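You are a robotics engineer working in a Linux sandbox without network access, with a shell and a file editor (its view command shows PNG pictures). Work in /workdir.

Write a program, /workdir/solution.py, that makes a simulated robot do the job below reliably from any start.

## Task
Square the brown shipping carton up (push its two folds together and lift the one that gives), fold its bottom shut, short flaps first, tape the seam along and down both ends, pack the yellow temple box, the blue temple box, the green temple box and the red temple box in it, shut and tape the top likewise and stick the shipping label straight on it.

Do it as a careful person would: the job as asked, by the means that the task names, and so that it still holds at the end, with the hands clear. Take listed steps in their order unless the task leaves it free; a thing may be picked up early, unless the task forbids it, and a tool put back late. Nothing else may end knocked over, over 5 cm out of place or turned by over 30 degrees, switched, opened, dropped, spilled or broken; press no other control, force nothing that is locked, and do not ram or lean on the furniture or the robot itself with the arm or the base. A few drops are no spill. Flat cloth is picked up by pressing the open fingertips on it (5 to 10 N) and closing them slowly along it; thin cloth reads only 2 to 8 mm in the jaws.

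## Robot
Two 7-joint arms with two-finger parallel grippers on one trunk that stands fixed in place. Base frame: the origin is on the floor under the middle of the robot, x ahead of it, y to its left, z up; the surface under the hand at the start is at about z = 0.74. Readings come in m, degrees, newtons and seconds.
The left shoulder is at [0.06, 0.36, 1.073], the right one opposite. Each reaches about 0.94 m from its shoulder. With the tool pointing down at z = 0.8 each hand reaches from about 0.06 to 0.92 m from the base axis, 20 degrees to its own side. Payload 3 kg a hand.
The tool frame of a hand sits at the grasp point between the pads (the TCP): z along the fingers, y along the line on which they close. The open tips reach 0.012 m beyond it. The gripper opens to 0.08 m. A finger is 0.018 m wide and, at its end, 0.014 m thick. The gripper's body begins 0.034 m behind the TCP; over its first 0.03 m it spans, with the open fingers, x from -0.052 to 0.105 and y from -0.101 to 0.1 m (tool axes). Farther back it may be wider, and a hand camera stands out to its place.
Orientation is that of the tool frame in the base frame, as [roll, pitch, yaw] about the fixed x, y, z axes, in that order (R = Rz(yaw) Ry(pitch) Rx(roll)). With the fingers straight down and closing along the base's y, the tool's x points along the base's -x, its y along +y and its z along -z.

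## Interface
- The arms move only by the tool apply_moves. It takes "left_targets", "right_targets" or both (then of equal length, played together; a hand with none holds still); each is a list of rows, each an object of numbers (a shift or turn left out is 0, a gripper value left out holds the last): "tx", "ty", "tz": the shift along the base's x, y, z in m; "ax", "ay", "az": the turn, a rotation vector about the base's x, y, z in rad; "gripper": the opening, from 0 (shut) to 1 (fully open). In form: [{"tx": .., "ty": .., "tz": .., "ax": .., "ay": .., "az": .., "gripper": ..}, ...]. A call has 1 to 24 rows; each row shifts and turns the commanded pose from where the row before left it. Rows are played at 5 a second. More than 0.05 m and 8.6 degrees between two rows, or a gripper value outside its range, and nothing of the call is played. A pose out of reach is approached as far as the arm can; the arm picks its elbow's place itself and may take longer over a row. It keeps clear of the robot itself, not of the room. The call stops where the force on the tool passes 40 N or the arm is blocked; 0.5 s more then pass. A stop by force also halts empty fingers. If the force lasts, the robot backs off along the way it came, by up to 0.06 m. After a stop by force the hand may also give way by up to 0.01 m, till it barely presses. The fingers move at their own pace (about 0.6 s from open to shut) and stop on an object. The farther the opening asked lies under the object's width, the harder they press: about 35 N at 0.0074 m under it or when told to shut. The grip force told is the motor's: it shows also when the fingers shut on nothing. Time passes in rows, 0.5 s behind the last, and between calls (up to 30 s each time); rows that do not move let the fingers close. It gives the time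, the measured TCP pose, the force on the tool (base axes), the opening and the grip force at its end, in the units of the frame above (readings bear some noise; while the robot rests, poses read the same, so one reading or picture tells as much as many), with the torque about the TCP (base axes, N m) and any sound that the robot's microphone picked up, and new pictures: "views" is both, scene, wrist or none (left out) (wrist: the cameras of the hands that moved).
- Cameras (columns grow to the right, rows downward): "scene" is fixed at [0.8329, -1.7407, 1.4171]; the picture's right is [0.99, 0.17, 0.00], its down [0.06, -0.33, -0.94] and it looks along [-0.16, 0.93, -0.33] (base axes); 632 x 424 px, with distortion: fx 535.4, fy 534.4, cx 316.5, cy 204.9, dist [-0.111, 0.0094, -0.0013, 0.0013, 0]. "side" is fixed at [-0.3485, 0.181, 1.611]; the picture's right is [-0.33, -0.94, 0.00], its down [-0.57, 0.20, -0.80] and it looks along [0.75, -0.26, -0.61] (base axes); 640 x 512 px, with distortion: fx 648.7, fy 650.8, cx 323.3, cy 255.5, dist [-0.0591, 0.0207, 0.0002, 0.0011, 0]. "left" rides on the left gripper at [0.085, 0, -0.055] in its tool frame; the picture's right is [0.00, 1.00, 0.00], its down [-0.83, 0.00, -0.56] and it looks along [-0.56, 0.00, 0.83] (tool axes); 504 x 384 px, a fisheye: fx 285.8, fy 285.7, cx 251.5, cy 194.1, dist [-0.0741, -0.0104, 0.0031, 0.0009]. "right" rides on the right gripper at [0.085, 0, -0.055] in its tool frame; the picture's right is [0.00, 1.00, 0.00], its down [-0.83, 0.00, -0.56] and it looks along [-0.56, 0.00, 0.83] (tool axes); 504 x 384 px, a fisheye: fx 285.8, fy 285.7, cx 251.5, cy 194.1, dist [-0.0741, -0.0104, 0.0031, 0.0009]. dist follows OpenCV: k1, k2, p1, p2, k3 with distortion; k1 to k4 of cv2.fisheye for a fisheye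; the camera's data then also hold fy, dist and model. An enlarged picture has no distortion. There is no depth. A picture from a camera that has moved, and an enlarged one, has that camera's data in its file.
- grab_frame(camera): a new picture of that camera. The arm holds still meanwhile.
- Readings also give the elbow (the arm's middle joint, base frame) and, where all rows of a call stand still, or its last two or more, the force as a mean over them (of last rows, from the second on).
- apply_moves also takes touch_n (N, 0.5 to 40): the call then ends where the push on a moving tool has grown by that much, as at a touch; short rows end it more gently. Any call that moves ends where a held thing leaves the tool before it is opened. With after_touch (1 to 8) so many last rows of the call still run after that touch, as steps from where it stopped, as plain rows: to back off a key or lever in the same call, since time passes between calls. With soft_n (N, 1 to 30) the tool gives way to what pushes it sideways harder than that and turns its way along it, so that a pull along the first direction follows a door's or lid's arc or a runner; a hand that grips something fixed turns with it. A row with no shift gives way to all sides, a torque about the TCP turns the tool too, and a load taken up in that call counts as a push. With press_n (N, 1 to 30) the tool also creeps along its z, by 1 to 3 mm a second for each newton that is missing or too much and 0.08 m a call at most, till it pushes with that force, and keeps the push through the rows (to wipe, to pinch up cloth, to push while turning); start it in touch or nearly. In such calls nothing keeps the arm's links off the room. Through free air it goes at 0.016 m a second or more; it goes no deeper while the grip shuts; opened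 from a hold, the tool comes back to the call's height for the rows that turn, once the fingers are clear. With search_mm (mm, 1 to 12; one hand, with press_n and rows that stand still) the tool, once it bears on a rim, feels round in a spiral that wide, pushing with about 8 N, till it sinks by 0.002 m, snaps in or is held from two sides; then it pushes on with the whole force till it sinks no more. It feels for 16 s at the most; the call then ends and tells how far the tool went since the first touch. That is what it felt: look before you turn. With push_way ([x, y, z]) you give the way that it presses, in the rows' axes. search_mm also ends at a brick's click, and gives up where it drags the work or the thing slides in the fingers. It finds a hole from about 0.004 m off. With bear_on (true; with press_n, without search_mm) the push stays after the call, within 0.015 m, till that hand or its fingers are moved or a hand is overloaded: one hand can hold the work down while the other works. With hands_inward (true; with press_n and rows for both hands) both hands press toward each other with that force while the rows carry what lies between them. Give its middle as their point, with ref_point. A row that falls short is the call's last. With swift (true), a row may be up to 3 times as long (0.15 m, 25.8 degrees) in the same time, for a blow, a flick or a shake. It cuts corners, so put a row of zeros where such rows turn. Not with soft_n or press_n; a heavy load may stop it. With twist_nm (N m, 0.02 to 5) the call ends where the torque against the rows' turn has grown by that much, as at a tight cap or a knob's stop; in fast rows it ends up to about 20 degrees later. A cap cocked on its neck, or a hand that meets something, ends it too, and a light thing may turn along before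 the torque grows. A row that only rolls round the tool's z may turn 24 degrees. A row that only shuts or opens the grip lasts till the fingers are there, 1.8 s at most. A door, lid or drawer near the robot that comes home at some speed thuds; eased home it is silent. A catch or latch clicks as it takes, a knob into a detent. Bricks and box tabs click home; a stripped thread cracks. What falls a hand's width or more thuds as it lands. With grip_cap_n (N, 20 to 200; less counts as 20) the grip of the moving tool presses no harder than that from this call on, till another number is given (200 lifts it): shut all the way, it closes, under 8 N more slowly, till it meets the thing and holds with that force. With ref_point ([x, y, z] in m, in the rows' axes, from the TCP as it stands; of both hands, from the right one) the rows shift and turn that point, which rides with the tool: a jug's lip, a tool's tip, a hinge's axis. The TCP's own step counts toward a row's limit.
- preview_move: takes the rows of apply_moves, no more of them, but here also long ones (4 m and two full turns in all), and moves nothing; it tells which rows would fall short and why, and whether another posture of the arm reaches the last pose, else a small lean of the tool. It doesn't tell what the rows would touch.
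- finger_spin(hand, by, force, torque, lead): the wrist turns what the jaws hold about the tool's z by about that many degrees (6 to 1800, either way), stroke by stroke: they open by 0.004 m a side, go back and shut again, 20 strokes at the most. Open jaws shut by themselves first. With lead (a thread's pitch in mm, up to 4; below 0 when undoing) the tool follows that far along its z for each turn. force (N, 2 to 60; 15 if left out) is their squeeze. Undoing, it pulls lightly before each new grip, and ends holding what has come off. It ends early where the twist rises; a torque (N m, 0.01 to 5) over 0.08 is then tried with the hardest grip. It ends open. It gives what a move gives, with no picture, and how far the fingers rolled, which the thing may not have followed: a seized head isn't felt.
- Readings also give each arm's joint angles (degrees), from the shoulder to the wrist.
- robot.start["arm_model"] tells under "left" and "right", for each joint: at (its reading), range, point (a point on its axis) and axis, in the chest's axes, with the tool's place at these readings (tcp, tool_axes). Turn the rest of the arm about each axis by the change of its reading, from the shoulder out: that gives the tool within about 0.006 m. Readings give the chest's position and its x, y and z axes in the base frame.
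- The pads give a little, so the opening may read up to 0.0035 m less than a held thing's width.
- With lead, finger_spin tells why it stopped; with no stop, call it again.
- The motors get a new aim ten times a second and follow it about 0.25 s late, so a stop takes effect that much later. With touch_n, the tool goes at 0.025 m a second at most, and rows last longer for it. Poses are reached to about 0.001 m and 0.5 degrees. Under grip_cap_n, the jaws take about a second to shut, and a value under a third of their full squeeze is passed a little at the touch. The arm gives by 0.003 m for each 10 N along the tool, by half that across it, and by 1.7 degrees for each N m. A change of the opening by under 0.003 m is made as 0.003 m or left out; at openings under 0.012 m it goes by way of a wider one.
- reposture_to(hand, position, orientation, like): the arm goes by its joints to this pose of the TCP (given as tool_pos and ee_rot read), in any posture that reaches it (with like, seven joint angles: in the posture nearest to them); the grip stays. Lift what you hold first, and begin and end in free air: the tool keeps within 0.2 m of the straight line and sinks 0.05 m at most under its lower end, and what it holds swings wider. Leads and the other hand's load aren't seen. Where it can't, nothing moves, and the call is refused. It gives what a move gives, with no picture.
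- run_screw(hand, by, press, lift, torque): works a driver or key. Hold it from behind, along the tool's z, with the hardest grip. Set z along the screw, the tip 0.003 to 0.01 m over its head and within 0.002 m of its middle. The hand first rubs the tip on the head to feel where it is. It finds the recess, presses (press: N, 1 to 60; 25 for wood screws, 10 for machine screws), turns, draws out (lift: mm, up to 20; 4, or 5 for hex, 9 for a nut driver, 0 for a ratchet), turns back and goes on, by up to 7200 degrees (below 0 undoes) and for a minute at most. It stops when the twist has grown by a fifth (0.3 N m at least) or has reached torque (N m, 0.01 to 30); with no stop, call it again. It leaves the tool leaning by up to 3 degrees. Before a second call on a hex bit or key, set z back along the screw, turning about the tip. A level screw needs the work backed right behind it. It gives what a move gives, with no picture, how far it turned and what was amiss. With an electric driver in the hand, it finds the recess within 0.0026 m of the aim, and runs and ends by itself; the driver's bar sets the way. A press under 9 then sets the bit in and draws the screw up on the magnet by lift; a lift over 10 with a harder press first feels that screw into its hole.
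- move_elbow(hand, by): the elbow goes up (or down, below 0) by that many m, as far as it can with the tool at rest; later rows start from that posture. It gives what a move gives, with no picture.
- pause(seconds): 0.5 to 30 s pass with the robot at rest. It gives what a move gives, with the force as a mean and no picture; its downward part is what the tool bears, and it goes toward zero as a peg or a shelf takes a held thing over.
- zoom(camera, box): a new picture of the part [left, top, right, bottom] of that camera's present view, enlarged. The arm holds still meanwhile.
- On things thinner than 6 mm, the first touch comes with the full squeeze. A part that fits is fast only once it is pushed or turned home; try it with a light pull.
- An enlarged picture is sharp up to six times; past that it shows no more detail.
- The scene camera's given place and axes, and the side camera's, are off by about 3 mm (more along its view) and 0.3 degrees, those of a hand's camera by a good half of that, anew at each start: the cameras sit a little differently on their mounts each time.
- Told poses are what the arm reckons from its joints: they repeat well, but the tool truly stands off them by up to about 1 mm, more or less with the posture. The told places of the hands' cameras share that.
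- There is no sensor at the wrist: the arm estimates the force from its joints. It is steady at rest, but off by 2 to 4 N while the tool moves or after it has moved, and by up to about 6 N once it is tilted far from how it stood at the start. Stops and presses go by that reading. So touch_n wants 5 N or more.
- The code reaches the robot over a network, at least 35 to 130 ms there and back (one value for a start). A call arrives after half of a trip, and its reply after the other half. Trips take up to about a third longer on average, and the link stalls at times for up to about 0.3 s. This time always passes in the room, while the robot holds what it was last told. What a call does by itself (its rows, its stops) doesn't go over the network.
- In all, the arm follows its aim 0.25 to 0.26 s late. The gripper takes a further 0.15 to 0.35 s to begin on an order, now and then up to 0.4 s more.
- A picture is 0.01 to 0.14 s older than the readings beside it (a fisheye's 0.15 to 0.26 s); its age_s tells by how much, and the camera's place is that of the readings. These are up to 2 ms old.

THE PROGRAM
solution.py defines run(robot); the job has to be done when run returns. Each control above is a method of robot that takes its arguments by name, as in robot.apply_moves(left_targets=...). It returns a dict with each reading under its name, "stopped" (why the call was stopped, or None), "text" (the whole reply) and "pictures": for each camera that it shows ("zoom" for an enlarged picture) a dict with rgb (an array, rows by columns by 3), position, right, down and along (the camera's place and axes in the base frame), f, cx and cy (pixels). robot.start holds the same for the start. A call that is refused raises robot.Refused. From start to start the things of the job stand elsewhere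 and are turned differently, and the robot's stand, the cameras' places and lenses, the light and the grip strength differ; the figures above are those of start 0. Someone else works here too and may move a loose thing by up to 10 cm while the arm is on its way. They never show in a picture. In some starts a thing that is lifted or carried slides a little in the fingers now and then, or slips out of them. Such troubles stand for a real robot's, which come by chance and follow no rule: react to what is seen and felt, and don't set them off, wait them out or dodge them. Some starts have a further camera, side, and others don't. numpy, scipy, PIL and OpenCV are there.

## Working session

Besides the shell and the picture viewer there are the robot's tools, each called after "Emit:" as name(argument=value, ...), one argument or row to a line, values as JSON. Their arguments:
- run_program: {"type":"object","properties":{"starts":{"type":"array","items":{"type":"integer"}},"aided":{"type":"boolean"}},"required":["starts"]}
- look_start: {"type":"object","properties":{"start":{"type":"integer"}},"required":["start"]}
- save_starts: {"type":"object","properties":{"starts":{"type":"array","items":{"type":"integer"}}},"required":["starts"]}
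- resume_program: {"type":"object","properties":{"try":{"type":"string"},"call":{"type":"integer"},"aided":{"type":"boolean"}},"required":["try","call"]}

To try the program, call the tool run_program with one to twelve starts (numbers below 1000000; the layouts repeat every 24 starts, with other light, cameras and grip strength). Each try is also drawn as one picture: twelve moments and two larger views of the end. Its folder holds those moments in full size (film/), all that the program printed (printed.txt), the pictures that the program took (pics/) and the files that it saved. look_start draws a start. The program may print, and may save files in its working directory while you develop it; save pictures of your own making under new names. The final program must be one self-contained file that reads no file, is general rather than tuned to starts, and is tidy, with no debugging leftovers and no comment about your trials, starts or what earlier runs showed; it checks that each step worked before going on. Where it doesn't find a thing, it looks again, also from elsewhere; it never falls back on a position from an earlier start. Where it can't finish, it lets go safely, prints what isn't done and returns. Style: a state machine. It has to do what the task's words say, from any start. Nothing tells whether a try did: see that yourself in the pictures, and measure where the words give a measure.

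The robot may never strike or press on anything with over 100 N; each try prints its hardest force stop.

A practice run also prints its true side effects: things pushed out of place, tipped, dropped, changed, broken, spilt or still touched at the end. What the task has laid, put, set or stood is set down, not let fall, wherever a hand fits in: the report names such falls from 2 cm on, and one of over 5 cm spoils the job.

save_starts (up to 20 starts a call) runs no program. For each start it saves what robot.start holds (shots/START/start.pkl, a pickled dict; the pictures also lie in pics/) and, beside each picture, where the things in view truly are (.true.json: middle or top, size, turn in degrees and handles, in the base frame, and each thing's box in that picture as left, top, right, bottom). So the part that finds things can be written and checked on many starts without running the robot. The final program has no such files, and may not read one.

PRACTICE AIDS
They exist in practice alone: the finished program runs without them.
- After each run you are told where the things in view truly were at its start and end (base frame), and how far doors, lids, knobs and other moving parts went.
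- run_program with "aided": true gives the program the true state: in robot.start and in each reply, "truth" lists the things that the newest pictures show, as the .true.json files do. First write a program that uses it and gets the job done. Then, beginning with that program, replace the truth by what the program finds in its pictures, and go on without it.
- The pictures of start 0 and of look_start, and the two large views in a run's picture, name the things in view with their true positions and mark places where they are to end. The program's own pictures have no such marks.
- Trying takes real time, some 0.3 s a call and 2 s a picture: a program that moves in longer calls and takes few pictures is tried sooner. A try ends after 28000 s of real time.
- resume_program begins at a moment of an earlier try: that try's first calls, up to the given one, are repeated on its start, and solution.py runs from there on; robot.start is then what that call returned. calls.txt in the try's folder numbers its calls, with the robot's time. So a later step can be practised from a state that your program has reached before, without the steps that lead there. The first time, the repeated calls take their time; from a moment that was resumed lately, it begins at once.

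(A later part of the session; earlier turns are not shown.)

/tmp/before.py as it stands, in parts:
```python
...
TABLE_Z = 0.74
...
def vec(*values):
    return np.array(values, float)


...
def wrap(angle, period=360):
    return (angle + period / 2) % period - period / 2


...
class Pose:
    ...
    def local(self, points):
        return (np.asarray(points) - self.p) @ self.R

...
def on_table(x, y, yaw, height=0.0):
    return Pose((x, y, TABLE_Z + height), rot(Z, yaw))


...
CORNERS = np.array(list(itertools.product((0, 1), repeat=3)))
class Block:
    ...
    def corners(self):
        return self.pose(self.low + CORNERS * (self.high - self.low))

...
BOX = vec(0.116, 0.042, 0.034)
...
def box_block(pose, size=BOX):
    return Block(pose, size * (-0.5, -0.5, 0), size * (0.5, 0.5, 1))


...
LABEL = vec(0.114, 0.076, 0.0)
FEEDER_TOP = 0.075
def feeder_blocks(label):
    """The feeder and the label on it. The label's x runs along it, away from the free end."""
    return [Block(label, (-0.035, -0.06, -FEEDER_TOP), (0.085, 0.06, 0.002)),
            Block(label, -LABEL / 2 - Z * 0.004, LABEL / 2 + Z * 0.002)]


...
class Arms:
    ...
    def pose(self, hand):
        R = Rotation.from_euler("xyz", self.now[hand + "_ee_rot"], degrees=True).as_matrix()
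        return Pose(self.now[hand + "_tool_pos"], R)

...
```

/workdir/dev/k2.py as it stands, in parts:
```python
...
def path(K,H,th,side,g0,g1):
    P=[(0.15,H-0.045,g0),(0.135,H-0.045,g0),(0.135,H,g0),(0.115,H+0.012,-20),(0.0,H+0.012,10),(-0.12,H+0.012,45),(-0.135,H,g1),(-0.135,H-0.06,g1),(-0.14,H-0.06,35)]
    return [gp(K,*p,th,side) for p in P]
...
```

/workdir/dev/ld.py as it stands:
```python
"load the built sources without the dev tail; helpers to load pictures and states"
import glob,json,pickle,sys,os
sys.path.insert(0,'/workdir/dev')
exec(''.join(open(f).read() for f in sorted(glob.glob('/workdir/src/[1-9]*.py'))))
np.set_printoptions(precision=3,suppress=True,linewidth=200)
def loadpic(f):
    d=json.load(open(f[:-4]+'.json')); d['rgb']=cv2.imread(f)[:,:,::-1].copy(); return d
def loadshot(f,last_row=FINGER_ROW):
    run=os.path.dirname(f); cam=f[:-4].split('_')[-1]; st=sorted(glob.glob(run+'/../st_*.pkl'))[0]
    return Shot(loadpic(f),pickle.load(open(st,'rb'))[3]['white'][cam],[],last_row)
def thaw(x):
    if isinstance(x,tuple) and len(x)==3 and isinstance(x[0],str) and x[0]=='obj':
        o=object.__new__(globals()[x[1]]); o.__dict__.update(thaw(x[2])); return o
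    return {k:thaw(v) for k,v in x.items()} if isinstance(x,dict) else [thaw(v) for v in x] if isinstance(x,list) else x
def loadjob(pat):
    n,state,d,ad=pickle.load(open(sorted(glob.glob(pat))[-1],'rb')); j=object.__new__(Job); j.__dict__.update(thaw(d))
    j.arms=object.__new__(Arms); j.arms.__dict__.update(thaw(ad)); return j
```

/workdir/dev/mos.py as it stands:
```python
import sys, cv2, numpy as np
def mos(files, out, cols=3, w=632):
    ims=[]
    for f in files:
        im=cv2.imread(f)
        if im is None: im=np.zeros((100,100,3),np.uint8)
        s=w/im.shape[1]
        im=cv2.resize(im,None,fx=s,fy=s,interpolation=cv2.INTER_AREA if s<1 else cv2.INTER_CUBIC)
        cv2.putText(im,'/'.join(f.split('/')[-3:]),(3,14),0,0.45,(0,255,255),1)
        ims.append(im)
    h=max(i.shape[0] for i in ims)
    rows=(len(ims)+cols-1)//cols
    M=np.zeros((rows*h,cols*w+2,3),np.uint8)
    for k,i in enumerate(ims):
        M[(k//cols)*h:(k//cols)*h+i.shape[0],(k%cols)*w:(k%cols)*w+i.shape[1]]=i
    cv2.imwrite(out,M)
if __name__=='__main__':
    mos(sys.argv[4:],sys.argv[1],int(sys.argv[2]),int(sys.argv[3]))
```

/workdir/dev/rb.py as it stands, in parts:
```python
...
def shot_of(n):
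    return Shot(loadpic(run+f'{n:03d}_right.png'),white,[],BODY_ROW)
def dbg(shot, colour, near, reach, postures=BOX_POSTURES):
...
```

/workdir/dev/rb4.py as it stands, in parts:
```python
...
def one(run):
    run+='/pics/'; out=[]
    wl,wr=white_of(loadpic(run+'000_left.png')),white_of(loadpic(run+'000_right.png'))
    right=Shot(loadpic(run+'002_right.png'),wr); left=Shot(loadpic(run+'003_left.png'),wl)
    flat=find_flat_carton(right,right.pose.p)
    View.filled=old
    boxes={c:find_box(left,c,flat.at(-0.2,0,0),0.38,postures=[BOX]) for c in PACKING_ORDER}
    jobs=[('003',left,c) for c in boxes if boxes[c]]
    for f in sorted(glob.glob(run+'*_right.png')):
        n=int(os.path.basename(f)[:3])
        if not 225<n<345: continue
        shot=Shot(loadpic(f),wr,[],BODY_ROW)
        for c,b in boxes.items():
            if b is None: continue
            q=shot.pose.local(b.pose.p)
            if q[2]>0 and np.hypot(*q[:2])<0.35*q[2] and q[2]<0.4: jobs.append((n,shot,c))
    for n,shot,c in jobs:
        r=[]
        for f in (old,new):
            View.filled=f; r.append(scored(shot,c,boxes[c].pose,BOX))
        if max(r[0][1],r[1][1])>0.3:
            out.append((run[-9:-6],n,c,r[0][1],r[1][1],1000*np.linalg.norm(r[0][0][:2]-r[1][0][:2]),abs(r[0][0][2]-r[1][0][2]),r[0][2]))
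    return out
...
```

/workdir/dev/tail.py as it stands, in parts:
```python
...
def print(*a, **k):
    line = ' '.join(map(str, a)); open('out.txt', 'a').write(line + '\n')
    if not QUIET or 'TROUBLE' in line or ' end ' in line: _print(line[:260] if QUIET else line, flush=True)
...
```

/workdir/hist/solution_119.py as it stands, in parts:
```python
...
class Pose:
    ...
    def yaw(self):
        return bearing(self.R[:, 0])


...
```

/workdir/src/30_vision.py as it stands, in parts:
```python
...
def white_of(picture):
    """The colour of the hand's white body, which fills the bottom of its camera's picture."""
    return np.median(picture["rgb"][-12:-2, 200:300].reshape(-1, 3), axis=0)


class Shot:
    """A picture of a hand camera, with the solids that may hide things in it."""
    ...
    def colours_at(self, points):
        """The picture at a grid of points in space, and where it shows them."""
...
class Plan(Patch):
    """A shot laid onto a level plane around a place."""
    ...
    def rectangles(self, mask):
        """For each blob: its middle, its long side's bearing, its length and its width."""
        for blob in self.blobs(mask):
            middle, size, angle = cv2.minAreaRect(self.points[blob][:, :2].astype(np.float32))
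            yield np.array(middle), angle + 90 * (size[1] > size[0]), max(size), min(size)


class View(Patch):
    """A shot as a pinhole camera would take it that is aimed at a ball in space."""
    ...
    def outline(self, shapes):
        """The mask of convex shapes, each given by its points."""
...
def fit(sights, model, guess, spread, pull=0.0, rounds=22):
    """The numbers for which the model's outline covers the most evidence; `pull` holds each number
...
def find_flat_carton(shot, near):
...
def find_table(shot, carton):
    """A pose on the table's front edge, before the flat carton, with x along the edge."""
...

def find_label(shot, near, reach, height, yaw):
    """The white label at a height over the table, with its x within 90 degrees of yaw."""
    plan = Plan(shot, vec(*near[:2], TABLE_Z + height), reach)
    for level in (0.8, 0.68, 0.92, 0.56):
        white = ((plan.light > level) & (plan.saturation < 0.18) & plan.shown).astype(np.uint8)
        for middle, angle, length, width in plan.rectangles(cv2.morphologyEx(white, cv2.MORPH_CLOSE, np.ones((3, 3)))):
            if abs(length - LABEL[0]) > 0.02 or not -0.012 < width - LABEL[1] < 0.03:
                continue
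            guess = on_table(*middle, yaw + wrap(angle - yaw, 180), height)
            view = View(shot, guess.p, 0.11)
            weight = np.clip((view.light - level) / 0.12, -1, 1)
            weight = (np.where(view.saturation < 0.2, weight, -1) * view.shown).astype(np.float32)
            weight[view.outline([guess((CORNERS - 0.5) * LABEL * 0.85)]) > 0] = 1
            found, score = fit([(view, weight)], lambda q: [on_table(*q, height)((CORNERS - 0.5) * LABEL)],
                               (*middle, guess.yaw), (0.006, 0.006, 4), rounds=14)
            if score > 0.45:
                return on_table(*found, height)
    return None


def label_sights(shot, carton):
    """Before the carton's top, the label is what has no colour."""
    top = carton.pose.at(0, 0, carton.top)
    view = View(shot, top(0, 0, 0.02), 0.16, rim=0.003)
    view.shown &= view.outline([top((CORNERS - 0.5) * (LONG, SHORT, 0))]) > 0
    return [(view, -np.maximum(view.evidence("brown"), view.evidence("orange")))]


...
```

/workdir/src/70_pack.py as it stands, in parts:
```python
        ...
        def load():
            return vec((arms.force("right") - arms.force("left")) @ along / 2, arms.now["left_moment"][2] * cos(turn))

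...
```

View /workdir/dev/m.png

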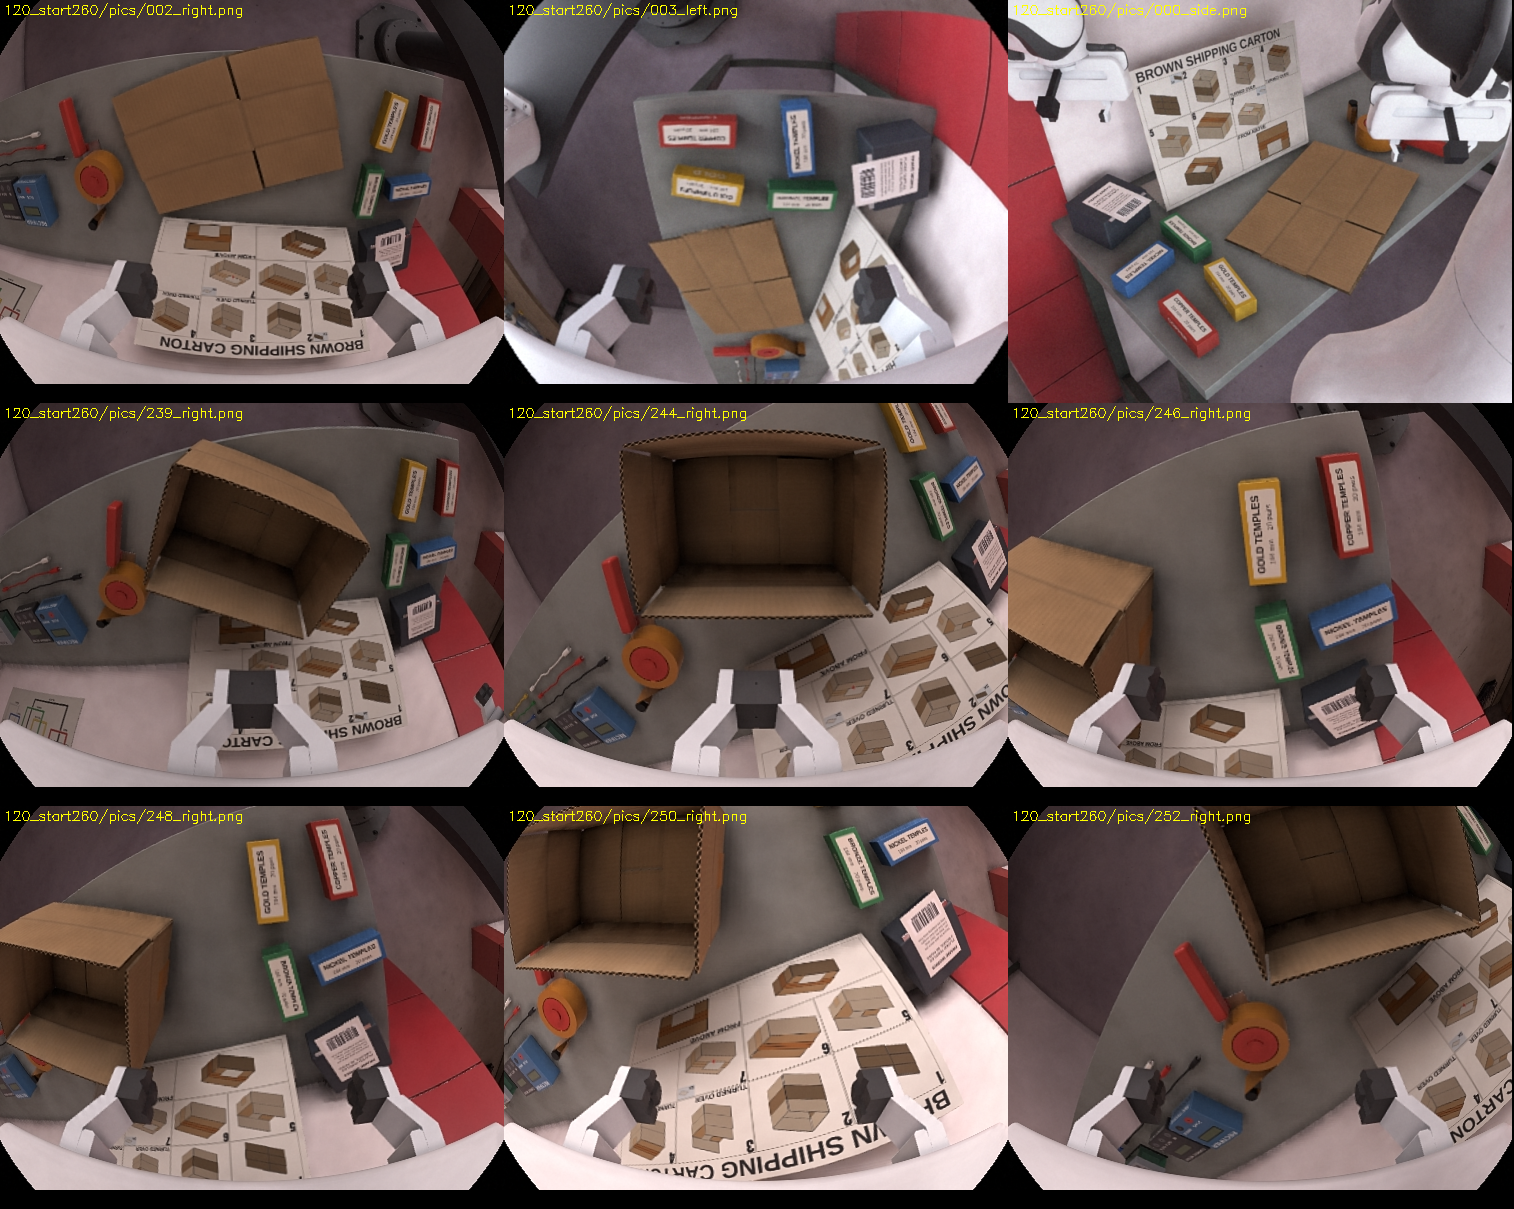

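```bash
cd /workdir && cat > dev/rb5.py <<'EOF'
exec(open('/workdir/dev/rb.py').read().split("if __name__")[0])
run='runs/120_start260/pics/'
white=white_of(loadpic(run+'000_right.png')); wl=white_of(loadpic(run+'000_left.png'))
print(white,wl)
right=Shot(loadpic(run+'002_right.png'),white); left=Shot(loadpic(run+'003_left.png'),wl)
flat=find_flat_carton(right,right.pose.p); table=find_table(right,flat)
label=find_label(left, flat(-0.25, 0.2, 0), 0.3, FEEDER_TOP, flat.yaw + 90)
print('flat',flat.p,flat.yaw,'table',table.p,table.yaw,'label',label.p)
near=on_table(0.453,-0.145,-146)
print('local',table.local(near.p),table.local(label.p))
for n in (246,248,255):
    s=shot_of(n); print(n,s.pose.p); dbg(s,'yellow',near,0.26)
    v=View(s,near(0,0,0.02),0.12)
    m=(v.outline([box_block(near,BOX).corners()])>0)&(v.saturation>0.5)
    print(' hue',np.percentile(v.hue[m],[5,25,50,75,95]),'sat',np.percentile(v.saturation[m],[5,25,50,75,95]))
v=View(left,near(0,0,0.02),0.12)
m=(v.outline([box_block(near,BOX).corners()])>0)&(v.saturation>0.5)
print('left hue',np.percentile(v.hue[m],[5,25,50,75,95]),'sat',np.percentile(v.saturation[m],[5,25,50,75,95]))
EOF
python3 dev/rb5.py
```

```text
[175. 160. 162.] [183. 173. 180.]Traceback (most recent call last):
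  File "/workdir/dev/rb5.py", line 8, in <module>
    print('flat',flat.p,flat.yaw,'table',table.p,table.yaw,'label',label.p)
                                                                   ^^^^^^^
AttributeError: 'NoneType' object has no attribute 'p'
```

```bash
cd /workdir && sed -i 's/^label=find_label(left, flat(-0.25, 0.2, 0), 0.3, FEEDER_TOP, flat.yaw + 90)/label=find_label(left, flat(-0.25, 0.2, 0), 0.3, FEEDER_TOP, flat.yaw + 90) or find_label(right, flat(-0.25, 0.2, 0), 0.3, FEEDER_TOP, flat.yaw + 90) or on_table(0.618,0.087,0)/' dev/rb5.py && python3 dev/rb5.py; head -12 runs/120_start260/calls.txt | cut -c1-150
```

```text
[175. 160. 162.] [183. 173. 180.]
flat [ 0.626 -0.301  0.74 ] -29.872887468094195 table [ 0.536 -0.391  0.74 ] -44.87288746809419 label [ 0.8   -0.156  0.815]
local [-0.233  0.116  0.   ] [0.021 0.353 0.075]
246 [ 0.379 -0.188  1.06 ]
  rect [ 0.455 -0.143] 34 0.126 0.048
  guess [ 0.455 -0.143] found [ 0.453 -0.145 33.499] score 1.00 away 0.000 shown 1.00 white 0.54
  guess [ 0.455 -0.143] found [ 0.452 -0.145 34.915] score 0.28 away 0.001 shown 1.00 white 0.63
 hue [69.748 72.142 73.715 74.655 75.381] sat [0.559 0.724 0.873 1.001 1.093]
248 [ 0.435 -0.179  1.147]
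  rect [ 0.456 -0.142] 34 0.122 0.048
  guess [ 0.456 -0.142] found [ 0.453 -0.145 33.646] score 1.00 away 0.001 shown 1.00 white 0.54
  guess [ 0.456 -0.142] found [ 0.453 -0.144 31.857] score 0.52 away 0.001 shown 1.00 white 0.63
 hue [69.644 71.564 72.808 73.622 74.415] sat [0.55  0.69  0.81  0.898 0.999]
255 [ 0.46  -0.32   1.147]
  rect [ 0.457 -0.147] 33 0.125 0.057
  guess [ 0.457 -0.147] found [ 0.453 -0.146 33.263] score 1.00 away 0.001 shown 1.00 white 0.42
  guess [ 0.457 -0.147] found [ 0.454 -0.147 32.476] score 0.97 away 0.002 shown 1.00 white 0.44
 hue [69.717 71.733 73.574 74.868 76.047] sat [0.548 0.693 0.888 1.046 1.306]
left hue [71.455 74.733 76.45  77.224 77.926] sat [0.52  0.644 0.813 1.03  1.124]
1 2.2 s apply_moves
2 2.3 s grab_frame
3 2.4 s grab_frame
4 8.9 s apply_moves
5 9.0 s grab_frame
6 9.1 s grab_frame
7 13.4 s apply_moves
8 16.0 s apply_moves
9 17.6 s apply_moves
10 18.3 s apply_moves
11 19.1 s apply_moves
12 19.9 s apply_moves
```

```bash
cd /workdir && cat src/80_label.py && grep -n "def feeder_blocks" -A14 src/20_models.py && grep -n "LABEL\b.*=\|FEEDER_TOP.*=" src/*.py | head; grep -n "def out_from_under" -A12 src/20_models.py
```

```text
    # ---- labelling

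    def see_label(self):
        """Find the label on its feeder, from further places if need be."""
        for yaw, distance in ((45, 0.26), (20, 0.33), (70, 0.38)):
            self.swing_to(within_reach("right", looking_at(self.label.p, distance, aim(yaw))), jaws={"right": 0.052})
            found = find_label(self.arms.shot("right"), self.label.p, 0.2, FEEDER_TOP, self.label.yaw)
            if found:
                self.label = found
                return found
        raise Trouble("the label is not on its feeder")

    def label_on_feeder(self):
        """The left hand looks whether the label is still there."""
        self.arms.fly(left=looking_at(self.label.p, 0.33, aim(-45)), rest=1)
        found = find_label(self.arms.shot("left"), self.label.p, 0.2, FEEDER_TOP, self.label.yaw)
        self.arms.fly(left=PARKED["left"])
        return found is not None

    def take_label(self):
        """Pinch the label's free end and peel it off the feeder."""
        arms = self.arms
        self.park("right")
        self.see_carton(flaps=SHUT)
        self.park("left")
        label = self.see_label()
        arms.fly(right=Pose(label(-0.16, 0, 0.19), aim(label.yaw + 45)))
        arms.reposture("right", pinching(label, -0.09, 0.15), (-25, 50, 55, 120, -110, 20, -25))
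        arms.fly(right=pinching(label, -0.025, 0.04), step=0.025)
        arms.move(right=pinching(label, 0.005, 0.006), step=0.012)
        require(not arms.move(right=pinching(label, 0.03, 0.006), step=0.005, touch_n=10), "a finger meets the feeder")
        arms.move(right=pinching(label, 0.033, 0.021), step=0.004)
        arms.grip(right=0.03)
        arms.move(right=pinching(label, 0.0235, 0.017), step=0.004)
        arms.grip(right=0)
        self.label_held = True
        arms.move(right=[pinching(label, x, z) for x, z in ((0.024, 0.03), (0.034, 0.06), (0.034, 0.115))], step=0.008)
        arms.fly(right=pinching(label, -0.07, 0.18), step=0.025)
        return "lay_label"

    def label_place(self, y=SHORT / 4):
        """A pose on the carton's top for the label, with its free end to the right."""
        return self.carton.pose.at(0.016, y, self.carton.top, rot(Z, 180))

    def lay_label(self):
        """Look how the label hangs, let its far end touch the far flap and roll the rest down.
        The left hand holds it there while the right one's finger comes off the glue."""
        arms, middle, goal = self.arms, self.label_place(0), self.label_place()
        hover = pinching(middle, 0.055, 0.095)
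        arms.reposture("right", hover.moved(Z * 0.07), (-58, 70, 75, 95, -30, 70, -186))
        arms.fly(right=hover, left=looking_at(middle(0.03, 0, 0.03), 0.33, aim(self.carton.pose.yaw, 15)),
                 jaws={"right": 0}, rest=1)

        def hanging(q):
            return middle.at(q[0], q[1], 0.095, rot(Z, q[2]) @ rot(Y, q[3]), (0.016 - LABEL[0] / 2, 0, 0))

        found, score = fit(label_sights(arms.shot("left"), self.carton),
                           lambda q: [hanging(q)((CORNERS - 0.5) * LABEL)],
                           (-0.002, 0, 0, 55), (0.004, 0.005, 4, 2), pull=vec(30, 0, 0, 30))
        require(score > 0.5, "the label is not in the jaws")
        aimed = goal @ middle.at(found[0], found[1], 0, rot(Z, found[2])).inverse() @ middle
        way = ((0.055, 0.095), (0.055, 0.079), (0.037, 0.06), (0.025, 0.04), (0.021, 0.026), (0.021, 0.018))
        arms.move(right=[pinching(aimed, x, z) for x, z in way], step=0.005, rest=1)
        holding = [goal.at(x, 0, z, aim(180, 34), HEEL) for x, z in ((0.075, 0.06), (0.046, 0.008), (0.046, -0.008))]
        arms.move(left=holding[:2], jaws={"left": 0}, step=0.02, rest=1)
        require(arms.move(left=holding[2], step=0.002, touch_n=8), "the carton's top is not felt")
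        arms.move(right=pinching(aimed, 0.023, 0.022), jaws={"right": 0.012}, rest=3)
        self.label_held = False
        arms.move(right=pinching(aimed, -0.02, 0.022), step=0.005)
        arms.fly(right=pinching(aimed, -0.05, 0.16), left=holding[0].moved(Z * 0.06))
        arms.fly(left=PARKED["left"])
        return "press_label"

    def see_stuck_label(self):
        """Measure the label that lies on the carton's top."""
        goal = self.label_place()
        self.swing_to(looking_at(goal.p, 0.3, aim(goal.yaw, -15)), jaws={"right": 0})
        shot = self.arms.shot("right")
        self.see_carton([shot], flaps=SHUT)
        found, score = fit(label_sights(shot, self.carton),
                           lambda q: [goal.at(*q[:2], 0, rot(Z, q[2]))((CORNERS - 0.5) * LABEL)],
                           np.zeros(3), (0.02, 0.015, 8))
        require(score > 0.5, "the label does not lie on the carton")
        return goal.at(*found[:2], 0, rot(Z, found[2]))

    def press_label(self):
        """Dab the label down all over, and see that it is straight."""
        arms = self.arms
        self.park("right")
        label, places = self.see_stuck_label(), np.linspace(0.048, -0.048, 6)

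        def dabbing(x, z):
            return label.at(x, 0, z, aim(0), TIP)

        arms.fly(right=dabbing(places[0], 0.012))
        require(arms.move(right=dabbing(places[0], -0.008), step=0.002, touch_n=7), "the carton's top is not felt")
        depth = label.local(arms.pose("right")(TIP))[2] - 0.0025
        for opening in (0, 0.026, 0.048):
            arms.move(right=dabbing(places[0], 0.007), jaws={"right": opening}, step=0.005, rest=3)
            arms.move(right=[dabbing(x, z) for x in places for z in (0.007, depth, depth, 0.007)], step=0.007)
            places = places[::-1]
        arms.fly(right=dabbing(places[0], 0.1))
        skew = wrap(self.see_stuck_label().yaw - self.carton.pose.yaw, 180)
        self.park("right")
        if abs(skew) < 5:
            self.done("stick the label on straight")
170:def feeder_blocks(label):
171-    """The feeder and the label on it. The label's x runs along it, away from the free end."""
172-    return [Block(label, (-0.035, -0.06, -FEEDER_TOP), (0.085, 0.06, 0.002)),
173-            Block(label, -LABEL / 2 - Z * 0.004, LABEL / 2 + Z * 0.002)]
174-
175-
176-def out_from_under(label, block):
177-    """The level shift that takes a block out from under the label's free and sticky end."""
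178-    x, y, _ = label.local(block.skin()).T
179-    depth = x[(x < 0) & (np.abs(y) < LABEL[1] / 2 + 0.008)] + LABEL[0] / 2 + 0.01
180-    return -label.R[:, 0] * depth.max(initial=0)
181-
182-
183-def pinching(label, x, z):
184-    """The right hand with one fingertip over the other, x from a label's free end and z above it."""
src/20_models.py:166:LABEL = vec(0.114, 0.076, 0.0)
src/20_models.py:167:FEEDER_TOP = 0.075
src/30_vision.py:227:            weight[view.outline([guess((CORNERS - 0.5) * LABEL * 0.85)]) > 0] = 1
176:def out_from_under(label, block):
177-    """The level shift that takes a block out from under the label's free and sticky end."""
178-    x, y, _ = label.local(block.skin()).T
179-    depth = x[(x < 0) & (np.abs(y) < LABEL[1] / 2 + 0.008)] + LABEL[0] / 2 + 0.01
180-    return -label.R[:, 0] * depth.max(initial=0)
181-
182-
183-def pinching(label, x, z):
184-    """The right hand with one fingertip over the other, x from a label's free end and z above it."""
185-    return label.at(x - LABEL[0] / 2, 0, z, rot(Z, -90) @ aim(0, 0, 45) @ rot(Z, 180), TIP)
186-
187-
188-def corners_of(blocks):
```

```bash
cd /workdir && cat > dev/rl.py <<'EOF'
exec(open('/workdir/dev/rb.py').read().split("if __name__")[0])
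run='runs/120_start260/pics/'
white=white_of(loadpic(run+'000_right.png')); wl=white_of(loadpic(run+'000_left.png'))
right=Shot(loadpic(run+'002_right.png'),white); left=Shot(loadpic(run+'003_left.png'),wl)
flat=find_flat_carton(right,right.pose.p); table=find_table(right,flat)
rows=[]
for shot in (left,right):
    near=flat(-0.25,0.2,0)
    plan = Plan(shot, vec(*near[:2], TABLE_Z + FEEDER_TOP), 0.3)
    rgb,_=shot.colours_at(plan.points)
    ims=[rgb.astype(np.uint8)[...,::-1]]
    for level in (0.8, 0.68, 0.92, 0.56):
        w = ((plan.light > level) & (plan.saturation < 0.18) & plan.shown).astype(np.uint8)
        w=cv2.morphologyEx(w, cv2.MORPH_CLOSE, np.ones((3, 3)))
        ims.append(np.dstack([w*255]*3))
        for r in plan.rectangles(w): print(level,r[0],'%.0f %.3f %.3f'%r[1:])
    rows.append(np.hstack(ims))
cv2.imwrite('dev/m.png',np.vstack(rows))
EOF
python3 dev/rl.py
```

```text
0.8 [0.728 0.167] 90 0.200 0.158
0.8 [0.661 0.05 ] 137 0.213 0.127
0.8 [0.478 0.027] 143 0.090 0.028
0.8 [ 0.554 -0.032] 44 0.088 0.027
0.8 [ 0.374 -0.061] 42 0.088 0.026
0.8 [ 0.44  -0.118] 34 0.085 0.024
0.8 [0.472 0.128] 27 0.018 0.006
0.8 [0.597 0.061] 180 0.004 0.004
0.68 [0.726 0.164] 90 0.206 0.162
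0.68 [0.66  0.051] 137 0.214 0.129
0.68 [0.479 0.027] 143 0.090 0.029
0.68 [ 0.554 -0.032] 44 0.088 0.027
0.68 [ 0.374 -0.061] 42 0.088 0.026
0.68 [ 0.44  -0.118] 34 0.085 0.024
0.68 [ 0.346 -0.131] 137 0.081 0.022
0.68 [ 0.435 -0.217] 131 0.042 0.030
0.92 [0.73  0.171] 90 0.192 0.154
0.92 [0.661 0.051] 137 0.213 0.126
0.92 [ 0.374 -0.061] 42 0.088 0.026
0.92 [0.478 0.027] 143 0.088 0.027
0.92 [ 0.554 -0.032] 44 0.088 0.026
0.92 [ 0.44  -0.118] 34 0.085 0.024
0.92 [0.596 0.062] 90 0.002 0.002
0.56 [0.72  0.161] 90 0.212 0.174
0.56 [ 0.392 -0.094] 107 0.325 0.210
0.56 [0.661 0.051] 137 0.214 0.131
0.56 [ 0.617 -0.065] 142 0.092 0.086
0.56 [0.479 0.027] 143 0.090 0.029
0.56 [ 0.555 -0.032] 44 0.088 0.028
0.56 [0.393 0.215] 58 0.186 0.026
0.56 [ 0.374 -0.061] 42 0.088 0.026
0.8 [0.293 0.214] 111 0.177 0.043
0.8 [ 0.795 -0.156] 130 0.117 0.066
0.8 [ 0.705 -0.051] 123 0.120 0.057
0.8 [0.611 0.068] 150 0.075 0.073
0.8 [ 0.397 -0.108] 45 0.085 0.021
0.8 [ 0.466 -0.168] 33 0.085 0.022
0.8 [ 0.508 -0.018] 144 0.083 0.012
0.8 [ 0.584 -0.084] 43 0.082 0.014
0.68 [ 0.75  -0.105] 131 0.256 0.069
0.68 [0.293 0.21 ] 111 0.186 0.045
0.68 [0.611 0.067] 149 0.079 0.074
0.68 [ 0.582 -0.081] 43 0.088 0.027
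0.68 [ 0.505 -0.022] 143 0.089 0.027
0.68 [ 0.399 -0.11 ] 41 0.085 0.023
0.68 [ 0.466 -0.168] 33 0.085 0.022
0.68 [ 0.745 -0.074] 112 0.032 0.010
0.92 [0.288 0.237] 111 0.130 0.034
0.92 [ 0.697 -0.026] 135 0.064 0.040
0.92 [ 0.788 -0.145] 90 0.096 0.038
0.92 [0.604 0.057] 150 0.071 0.043
0.92 [ 0.431 -0.183] 117 0.010 0.008
0.92 [ 0.366 -0.13 ] 45 0.008 0.008
0.92 [0.599 0.111] 34 0.010 0.006
0.92 [ 0.421 -0.078] 180 0.004 0.002
0.56 [ 0.749 -0.105] 131 0.258 0.070
0.56 [0.293 0.208] 111 0.187 0.047
0.56 [0.614 0.065] 149 0.088 0.076
0.56 [ 0.505 -0.022] 143 0.093 0.030
0.56 [ 0.581 -0.081] 44 0.088 0.027
0.56 [ 0.399 -0.11 ] 41 0.085 0.023
0.56 [ 0.466 -0.168] 33 0.085 0.022
0.56 [ 0.744 -0.074] 113 0.033 0.012
```

View /workdir/dev/m.png

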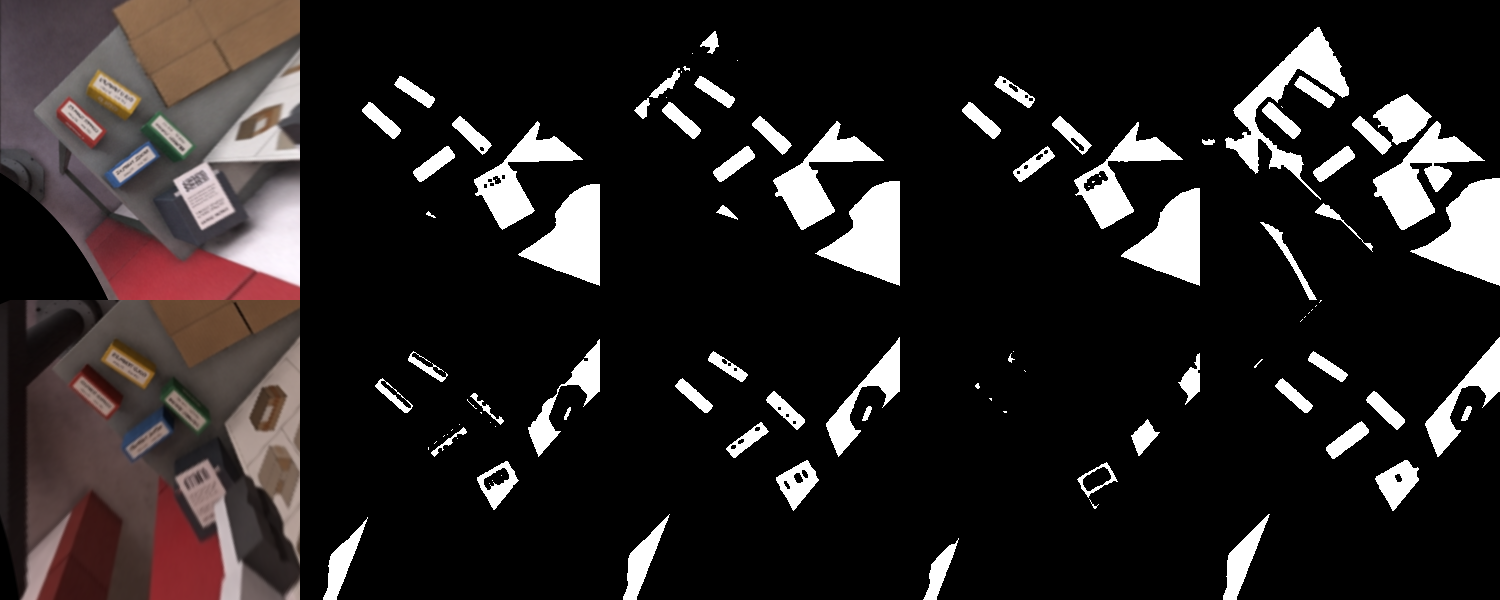

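```bash
cd /workdir && cat > dev/rl2.py <<'EOF'
exec(open('/workdir/dev/rb.py').read().split("if __name__")[0])
from multiprocessing import Pool
cv2.setNumThreads(1)
def candidates(shot, near, reach, yaw):
    height=FEEDER_TOP
    plan = Plan(shot, vec(*near[:2], TABLE_Z + height), reach); out=[]
    for level in (0.8, 0.68, 0.92, 0.56):
        white = ((plan.light > level) & (plan.saturation < 0.18) & plan.shown).astype(np.uint8)
        white = cv2.morphologyEx(white, cv2.MORPH_CLOSE, np.ones((3, 3)))
        apart = cv2.morphologyEx(white, cv2.MORPH_OPEN, np.ones((5, 5)))
        for kind,mask in (('w',white),('a',apart)):
          for middle, angle, length, width in plan.rectangles(mask):
            if abs(length - LABEL[0]) > 0.02 or not -0.012 < width - LABEL[1] < 0.03:
                continue
            guess = on_table(*middle, yaw + wrap(angle - yaw, 180), height)
            view = View(shot, guess.p, 0.11)
            weight = np.clip((view.light - level) / 0.12, -1, 1)
            weight = (np.where(view.saturation < 0.2, weight, -1) * view.shown).astype(np.float32)
            weight[view.outline([guess((CORNERS - 0.5) * LABEL * 0.85)]) > 0] = 1
            found, score = fit([(view, weight)], lambda q: [on_table(*q, height)((CORNERS - 0.5) * LABEL)],
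                               (*middle, guess.yaw), (0.006, 0.006, 4), rounds=14)
            label=on_table(*found,height)
            feeder,paper=(view.outline([b.corners()]) for b in feeder_blocks(label))
            beside=(feeder>paper)&view.shown
            dark=np.median(view.light[beside])/level if beside.any() else 9
            frac=(view.light[beside]<0.5*level).mean() if beside.any() else 0
            out.append((kind,level,found,score,dark,frac))
            if score>0.45 and dark<0.5 and len(out)>1: return out
    return out
def one(run):
    run+='/pics/'; out=[]
    try:
        wl,wr=white_of(loadpic(run+'000_left.png')),white_of(loadpic(run+'000_right.png'))
        right=Shot(loadpic(run+'002_right.png'),wr); left=Shot(loadpic(run+'003_left.png'),wl)
    except Exception as e: return []
    flat=find_flat_carton(right,right.pose.p)
    if flat is None: return []
    for n,s in (('L',left),('R',right)):
        out.append((run[5:-6],n,candidates(s,flat(-0.25,0.2,0),0.3,flat.yaw+90)))
    return out
runs=sorted(r for r in glob.glob('runs/1[12][0-9]_start*') if int(r[5:8])>=113)
print(len(runs))
with Pool(os.cpu_count()) as p: res=sum(p.map(one,runs),[])
import pickle; pickle.dump(res,open('dev/rl2.pkl','wb'))
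for run,n,c in res:
    if n=='L' or c: print(run,n,' | '.join('%s %.2f (%.3f %.3f %.0f) s%.2f d%.2f f%.2f'%(k,l,*f,s,d,fr) for k,l,f,s,d,fr in c[:2]))
EOF
nproc; time python3 dev/rl2.py > dev/rl2.txt; wc -l dev/rl2.txt; python3 - <<'EOF'
import pickle,numpy as np
res=pickle.load(open('/workdir/dev/rl2.pkl','rb'))
L={r:c for r,n,c in res if n=='L'}
firsts=[]
for r,n,c in res:
    ok=[x for x in c if x[3]>0.45]
    if n=='L':
        if not ok or ok[0][0]!='w' or ok[0][4]>0.5: print('L',r,[(x[0],x[1],np.round(x[2],3),round(x[3],2),round(float(x[4]),2)) for x in c])
        if ok: firsts.append((ok[0][3],ok[0][4],ok[0][5]))
    elif ok:
        ref=[x for x in L[r] if x[3]>0.45]
        for x in ok[:2]: print('R',r,x[0],x[1],'off %.3f'%np.linalg.norm(x[2][:2]-ref[0][2][:2]) if ref else '?', 's%.2f d%.2f f%.2f'%x[3:])
print(np.percentile(np.array(firsts),[0,5,50,95,100],axis=0))
EOF
```

```text
2
55 dev/rl2.txt
R 116_start229 w 0.8 off 0.006 s0.99 d0.30 f0.91
R 116_start229 a 0.8 off 0.006 s0.99 d0.30 f0.91
L 116_start236 [('a', 0.92, array([ 0.616,  0.087, 60.007]), np.float32(0.93), 0.43)]
R 116_start236 a 0.68 off 0.306 s0.89 d0.79 f0.01
R 116_start236 a 0.56 off 0.307 s0.78 d0.97 f0.00
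L 116_start239 [('w', 0.8, array([ 0.566,  0.098, 43.323]), np.float32(0.91), 0.58), ('a', 0.8, array([ 0.566,  0.098, 43.586]), np.float32(0.9), 0.58), ('w', 0.68, array([ 0.565,  0.098, 43.223]), np.float32(0.71), 0.68), ('a', 0.68, array([ 0.565,  0.098, 43.204]), np.float32(0.71), 0.68), ('w', 0.92, array([ 0.566,  0.098, 43.473]), np.float32(0.93), 0.5), ('a', 0.92, array([ 0.566,  0.098, 43.565]), np.float32(0.93), 0.5)]
R 119_start241 a 0.8 off 0.315 s0.78 d0.83 f0.05
R 119_start241 a 0.68 off 0.315 s0.70 d0.99 f0.00
R 119_start243 w 0.8 off 0.193 s0.57 d0.79 f0.16
R 119_start244 w 0.8 off 0.019 s0.54 d0.51 f0.47
L 119_start246 [('w', 0.8, array([ 0.688,  0.113, 47.142]), np.float32(0.92), 0.52), ('a', 0.8, array([ 0.688,  0.113, 46.518]), np.float32(0.91), 0.52), ('w', 0.68, array([ 0.687,  0.113, 47.141]), np.float32(0.7), 0.61), ('a', 0.68, array([ 0.687,  0.114, 47.19 ]), np.float32(0.7), 0.61), ('w', 0.92, array([ 0.689,  0.113, 47.13 ]), np.float32(0.98), 0.45)]
R 120_start253 w 0.8 off 0.006 s0.99 d0.36 f0.84
R 120_start253 a 0.8 off 0.006 s0.99 d0.36 f0.84
L 120_start260 [('a', 0.92, array([ 0.617,  0.088, 60.252]), np.float32(0.95), 0.4)]
R 120_start260 w 0.8 off 0.305 s0.87 d0.59 f0.16
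R 120_start260 a 0.68 off 0.306 s0.84 d0.69 f0.00
L 120_start262 [('w', 0.92, array([ 0.637,  0.159, 59.076]), np.float32(0.93), 0.52), ('a', 0.92, array([ 0.637,  0.159, 59.132]), np.float32(0.93), 0.52)]
L 120_start263 [('w', 0.8, array([ 0.57 ,  0.097, 43.423]), np.float32(0.91), 0.58), ('a', 0.8, array([ 0.57 ,  0.097, 43.279]), np.float32(0.91), 0.58), ('w', 0.68, array([ 0.57 ,  0.097, 43.438]), np.float32(0.79), 0.69), ('a', 0.68, array([ 0.57 ,  0.097, 43.108]), np.float32(0.79), 0.69), ('w', 0.92, array([ 0.571,  0.097, 43.391]), np.float32(0.93), 0.51), ('a', 0.92, array([ 0.571,  0.097, 43.244]), np.float32(0.93), 0.51)]
R 120_start263 a 0.8 off 0.150 s0.71 d0.55 f0.32
[[0.87799752 0.33050478 0.18765741]
 [0.90728523 0.34709487 0.31763902]
 [0.96997738 0.42113229 0.85068827]
 [0.99428446 0.52303008 0.92133999]
 [0.99815607 0.58349417 0.93210642]]
real	0m29.841s
user	0m54.723s
sys	0m1.597s
```

```bash
cd /workdir && sed -i 's|dark=np.median(view.light\[beside\])/level if beside.any() else 9|dark=np.median(view.light[beside])/np.percentile(view.light[paper>0],75) if beside.any() else 9|; s|if int(r\[5:8\])>=113|if int(r[5:8])>=106|; s|np.ones((5, 5)))|np.ones((7, 7)))|' dev/rl2.py && time python3 dev/rl2.py > dev/rl2.txt; head -1 dev/rl2.txt; python3 - <<'EOF'
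import pickle,numpy as np
res=pickle.load(open('/workdir/dev/rl2.pkl','rb'))
L={r:c for r,n,c in res if n=='L'}
firsts=[]
for r,n,c in res:
    ok=[x for x in c if x[3]>0.45]
    if n=='L':
        if not ok or ok[0][0]!='w' or ok[0][4]>0.4: print('L',r,[(x[0],x[1],np.round(x[2],3),round(float(x[3]),2),round(float(x[4]),2)) for x in c][:3])
        if ok: firsts.append((ok[0][3],ok[0][4],ok[0][5]))
    elif ok:
        ref=[x for x in L[r] if x[3]>0.45]
        for x in ok[:2]: print('R',r,x[0],x[1],'off %.3f'%np.linalg.norm(x[2][:2]-ref[0][2][:2]) if ref else '?', 's%.2f d%.2f f%.2f'%x[3:])
print(len(firsts)); print(np.percentile(np.array(firsts),[0,5,50,95,100],axis=0))
EOF
```

```text
49
R 116_start228 a 0.8 off 0.202 s0.50 d0.86 f0.01
R 116_start229 w 0.8 off 0.006 s0.99 d0.25 f0.91
R 116_start229 a 0.8 off 0.317 s0.77 d0.51 f0.04
L 116_start236 [('a', 0.8, array([ 0.616,  0.087, 59.961]), 0.87, 0.3), ('a', 0.8, array([ 0.702, -0.018, -0.192]), 0.55, 0.51), ('a', 0.92, array([ 0.617,  0.088, 60.103]), 0.93, 0.3)]
R 116_start236 a 0.68 off 0.306 s0.89 d0.55 f0.01
R 116_start236 a 0.56 off 0.307 s0.77 d0.56 f0.00
R 116_start239 a 0.8 off 0.340 s0.47 d0.74 f0.38
R 116_start239 a 0.92 off 0.158 s0.68 d0.48 f0.18
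R 119_start241 a 0.8 off 0.172 s0.62 d0.61 f0.13
R 119_start241 a 0.68 off 0.316 s0.70 d0.61 f0.00
R 119_start243 w 0.8 off 0.193 s0.57 d0.78 f0.16
R 119_start244 w 0.8 off 0.019 s0.54 d0.29 f0.47
R 120_start253 w 0.8 off 0.006 s0.99 d0.27 f0.84
R 120_start253 a 0.8 off 0.006 s0.99 d0.27 f0.83
L 120_start260 [('a', 0.8, array([ 0.616,  0.088, 60.203]), 0.88, 0.3), ('a', 0.68, array([ 0.616,  0.087, 60.067]), 0.84, 0.3)]
R 120_start260 w 0.8 off 0.305 s0.87 d0.48 f0.16
R 120_start260 a 0.68 off 0.306 s0.84 d0.48 f0.00
R 120_start263 a 0.8 off 0.148 s0.68 d0.45 f0.34
R 120_start263 a 0.68 off 0.153 s0.70 d0.47 f0.20
43
[[0.84352684 0.2808404  0.101246  ]
 [0.87859533 0.28961392 0.26900419]
 [0.96707612 0.30184817 0.83931895]
 [0.99407675 0.31665834 0.92002482]
 [0.99815607 0.32280425 0.93210642]]
real	0m39.475s
user	1m7.821s
sys	0m1.853s
```

```bash
cd /workdir && python3 - <<'EOF'
import re
p='src/30_vision.py'; s=open(p).read()
a=s.index('def find_label('); b=s.index('def label_sights(')
s=s[:a]+'''def find_label(shot, near, reach, yaw):
    """The white label on its dark feeder, with its x within 90 degrees of yaw."""
    plan = Plan(shot, vec(*near[:2], TABLE_Z + FEEDER_TOP), reach)
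    for level in (0.8, 0.68, 0.92, 0.56):
        white = ((plan.light > level) & (plan.saturation < 0.18) & plan.shown).astype(np.uint8)
        white = cv2.morphologyEx(white, cv2.MORPH_CLOSE, np.ones((3, 3)))
        apart = cv2.morphologyEx(white, cv2.MORPH_OPEN, np.ones((7, 7)))      # its corner may touch other white
        for middle, angle, length, width in (*plan.rectangles(white), *plan.rectangles(apart)):
            if abs(length - LABEL[0]) > 0.02 or not -0.012 < width - LABEL[1] < 0.03:
                continue
            guess = on_table(*middle, yaw + wrap(angle - yaw, 180), FEEDER_TOP)
            view = View(shot, guess.p, 0.11)
            weight = np.clip((view.light - level) / 0.12, -1, 1)
            weight = (np.where(view.saturation < 0.2, weight, -1) * view.shown).astype(np.float32)
            weight[view.outline([guess((CORNERS - 0.5) * LABEL * 0.85)]) > 0] = 1
            found, score = fit([(view, weight)], lambda q: [on_table(*q, FEEDER_TOP)((CORNERS - 0.5) * LABEL)],
                               (*middle, guess.yaw), (0.006, 0.006, 4), rounds=14)
            label = on_table(*found, FEEDER_TOP)
            feeder, paper = (view.outline([block.corners()]) for block in feeder_blocks(label))
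            around = view.light[(feeder > paper) & view.shown]
            if score > 0.45 and np.sum(around < 0.4 * np.percentile(view.light[paper > 0], 75)) > around.size / 2:
                return label
    return None


'''+s[b:]
open(p,'w').write(s)
p='src/50_job.py'; s=open(p).read()
s=s.replace("0.3, FEEDER_TOP, flat.yaw + 90)","0.3, flat.yaw + 90)"); open(p,'w').write(s)
p='src/80_label.py'; s=open(p).read()
s=s.replace("0.2, FEEDER_TOP, self.label.yaw)","0.2, self.label.yaw)"); open(p,'w').write(s)
EOF
grep -n "find_label" src/*.py; cat dev/ld.py; cat build.sh
cat > dev/rl3.py <<'EOF'
exec(open('/workdir/dev/rb.py').read().split("if __name__")[0])
from multiprocessing import Pool
cv2.setNumThreads(1)
src=open('/workdir/hist/solution_119.py').read()
exec(src[src.index('def find_label('):src.index('def label_sights(')].replace('def find_label(','def old_label('))
def one(run):
    run+='/pics/'; out=[]
    try:
        wl,wr=white_of(loadpic(run+'000_left.png')),white_of(loadpic(run+'000_right.png'))
        right=Shot(loadpic(run+'002_right.png'),wr); left=Shot(loadpic(run+'003_left.png'),wl)
    except Exception as e: return []
    flat=find_flat_carton(right,right.pose.p)
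    if flat is None: return []
    label=find_label(left,flat(-0.25,0.2,0),0.3,flat.yaw+90)
    if label is None: return [(run[5:-6],'003','NONE')]
    r=find_label(right,flat(-0.25,0.2,0),0.3,flat.yaw+90)
    if r is not None and np.linalg.norm(r.p-label.p)>0.02: out.append((run[5:-6],'002','FALSE'))
    for f in sorted(glob.glob(run+'*_right.png')+glob.glob(run+'*_left.png')):
        n=int(os.path.basename(f)[:3])
        if n<330 and n!=3: continue
        shot=Shot(loadpic(f),wr if 'right' in f else wl)
        q=shot.pose.local(label.p)
        if n==3 or (q[2]>0 and np.hypot(*q[:2])<0.2*q[2] and q[2]<0.42):
            o,w=old_label(shot,label.p,0.2,FEEDER_TOP,label.yaw),find_label(shot,label.p,0.2,label.yaw)
            ratio=-1
            if w is not None:
                view=View(shot,w.p,0.11); feeder,paper=(view.outline([b.corners()]) for b in feeder_blocks(w))
                ratio=np.median(view.light[(feeder>paper)&view.shown])/np.percentile(view.light[paper>0],75)
            out.append((run[5:-6],n,o is not None,w is not None,None if o is None or w is None else float(np.linalg.norm(o.p-w.p)),float(ratio)))
    return out
runs=sorted(r for r in glob.glob('runs/1[12][0-9]_start*') if int(r[5:8])>=106)
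with Pool(os.cpu_count()) as p: res=sum(p.map(one,runs),[])
for r in res:
    if len(r)==3 or not (r[2] and r[3]) or r[4]>1e-4 or r[5]>0.35: print(r)
late=[r[5] for r in res if len(r)>3 and r[1]>3 and r[3]]
print(len(res),len(late),np.percentile(late,[0,50,95,100]))
EOF
```

```text
src/30_vision.py:215:def find_label(shot, near, reach, yaw):
src/50_job.py:70:                label = label or find_label(shot, flat(-0.25, 0.2, 0), 0.3, flat.yaw + 90)
src/80_label.py:8:            found = find_label(self.arms.shot("right"), self.label.p, 0.2, self.label.yaw)
src/80_label.py:17:        found = find_label(self.arms.shot("left"), self.label.p, 0.2, self.label.yaw)
"load the built sources without the dev tail; helpers to load pictures and states"
import glob,json,pickle,sys,os
sys.path.insert(0,'/workdir/dev')
exec(''.join(open(f).read() for f in sorted(glob.glob('/workdir/src/[1-9]*.py'))))
np.set_printoptions(precision=3,suppress=True,linewidth=200)
def loadpic(f):
    d=json.load(open(f[:-4]+'.json')); d['rgb']=cv2.imread(f)[:,:,::-1].copy(); return d
def loadshot(f,last_row=FINGER_ROW):
    run=os.path.dirname(f); cam=f[:-4].split('_')[-1]; st=sorted(glob.glob(run+'/../st_*.pkl'))[0]
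    return Shot(loadpic(f),pickle.load(open(st,'rb'))[3]['white'][cam],[],last_row)
def thaw(x):
    if isinstance(x,tuple) and len(x)==3 and isinstance(x[0],str) and x[0]=='obj':
        o=object.__new__(globals()[x[1]]); o.__dict__.update(thaw(x[2])); return o
    return {k:thaw(v) for k,v in x.items()} if isinstance(x,dict) else [thaw(v) for v in x] if isinstance(x,list) else x
def loadjob(pat):
    n,state,d,ad=pickle.load(open(sorted(glob.glob(pat))[-1],'rb')); j=object.__new__(Job); j.__dict__.update(thaw(d))
    j.arms=object.__new__(Arms); j.arms.__dict__.update(thaw(ad)); return j
#!/bin/bash
# build.sh [resume_try call] ; env STOP, START ; FINAL=1 for the clean file
cd /workdir; cat src/[1-9]*.py > solution.py
if [ -z "$FINAL" ]; then
  cat dev/tail.py >> solution.py
  R=""; if [ -n "$1" ]; then R=$(ls /workdir/runs/$1*/st_$(printf %03d $2)_*.pkl | tail -1); fi
  echo "RESUME='$R'; STOP='$STOP'; START='$START'; QUIET=bool('$Q')" >> solution.py; echo "resume=$R"
  [ -f dev/exp.py ] && cat dev/exp.py >> solution.py
fi
python3 -m py_compile solution.py && wc -l solution.py
```

```bash
cd /workdir && time python3 dev/rl3.py
```

```text
('116_start236', 3, False, True, None, 0.300549397504294)
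('119_start242', 361, False, False, None, -1.0)
('120_start260', 3, False, True, None, 0.3027252698547232)
45 1 [0.296 0.296 0.296 0.296]
real	0m53.539s
user	1m29.226s
sys	0m2.672s
```

```bash
cd /workdir && python3 dev/mos.py dev/m.png 4 400 runs/120_start*/film/11_*
```

```text
(no output)
```

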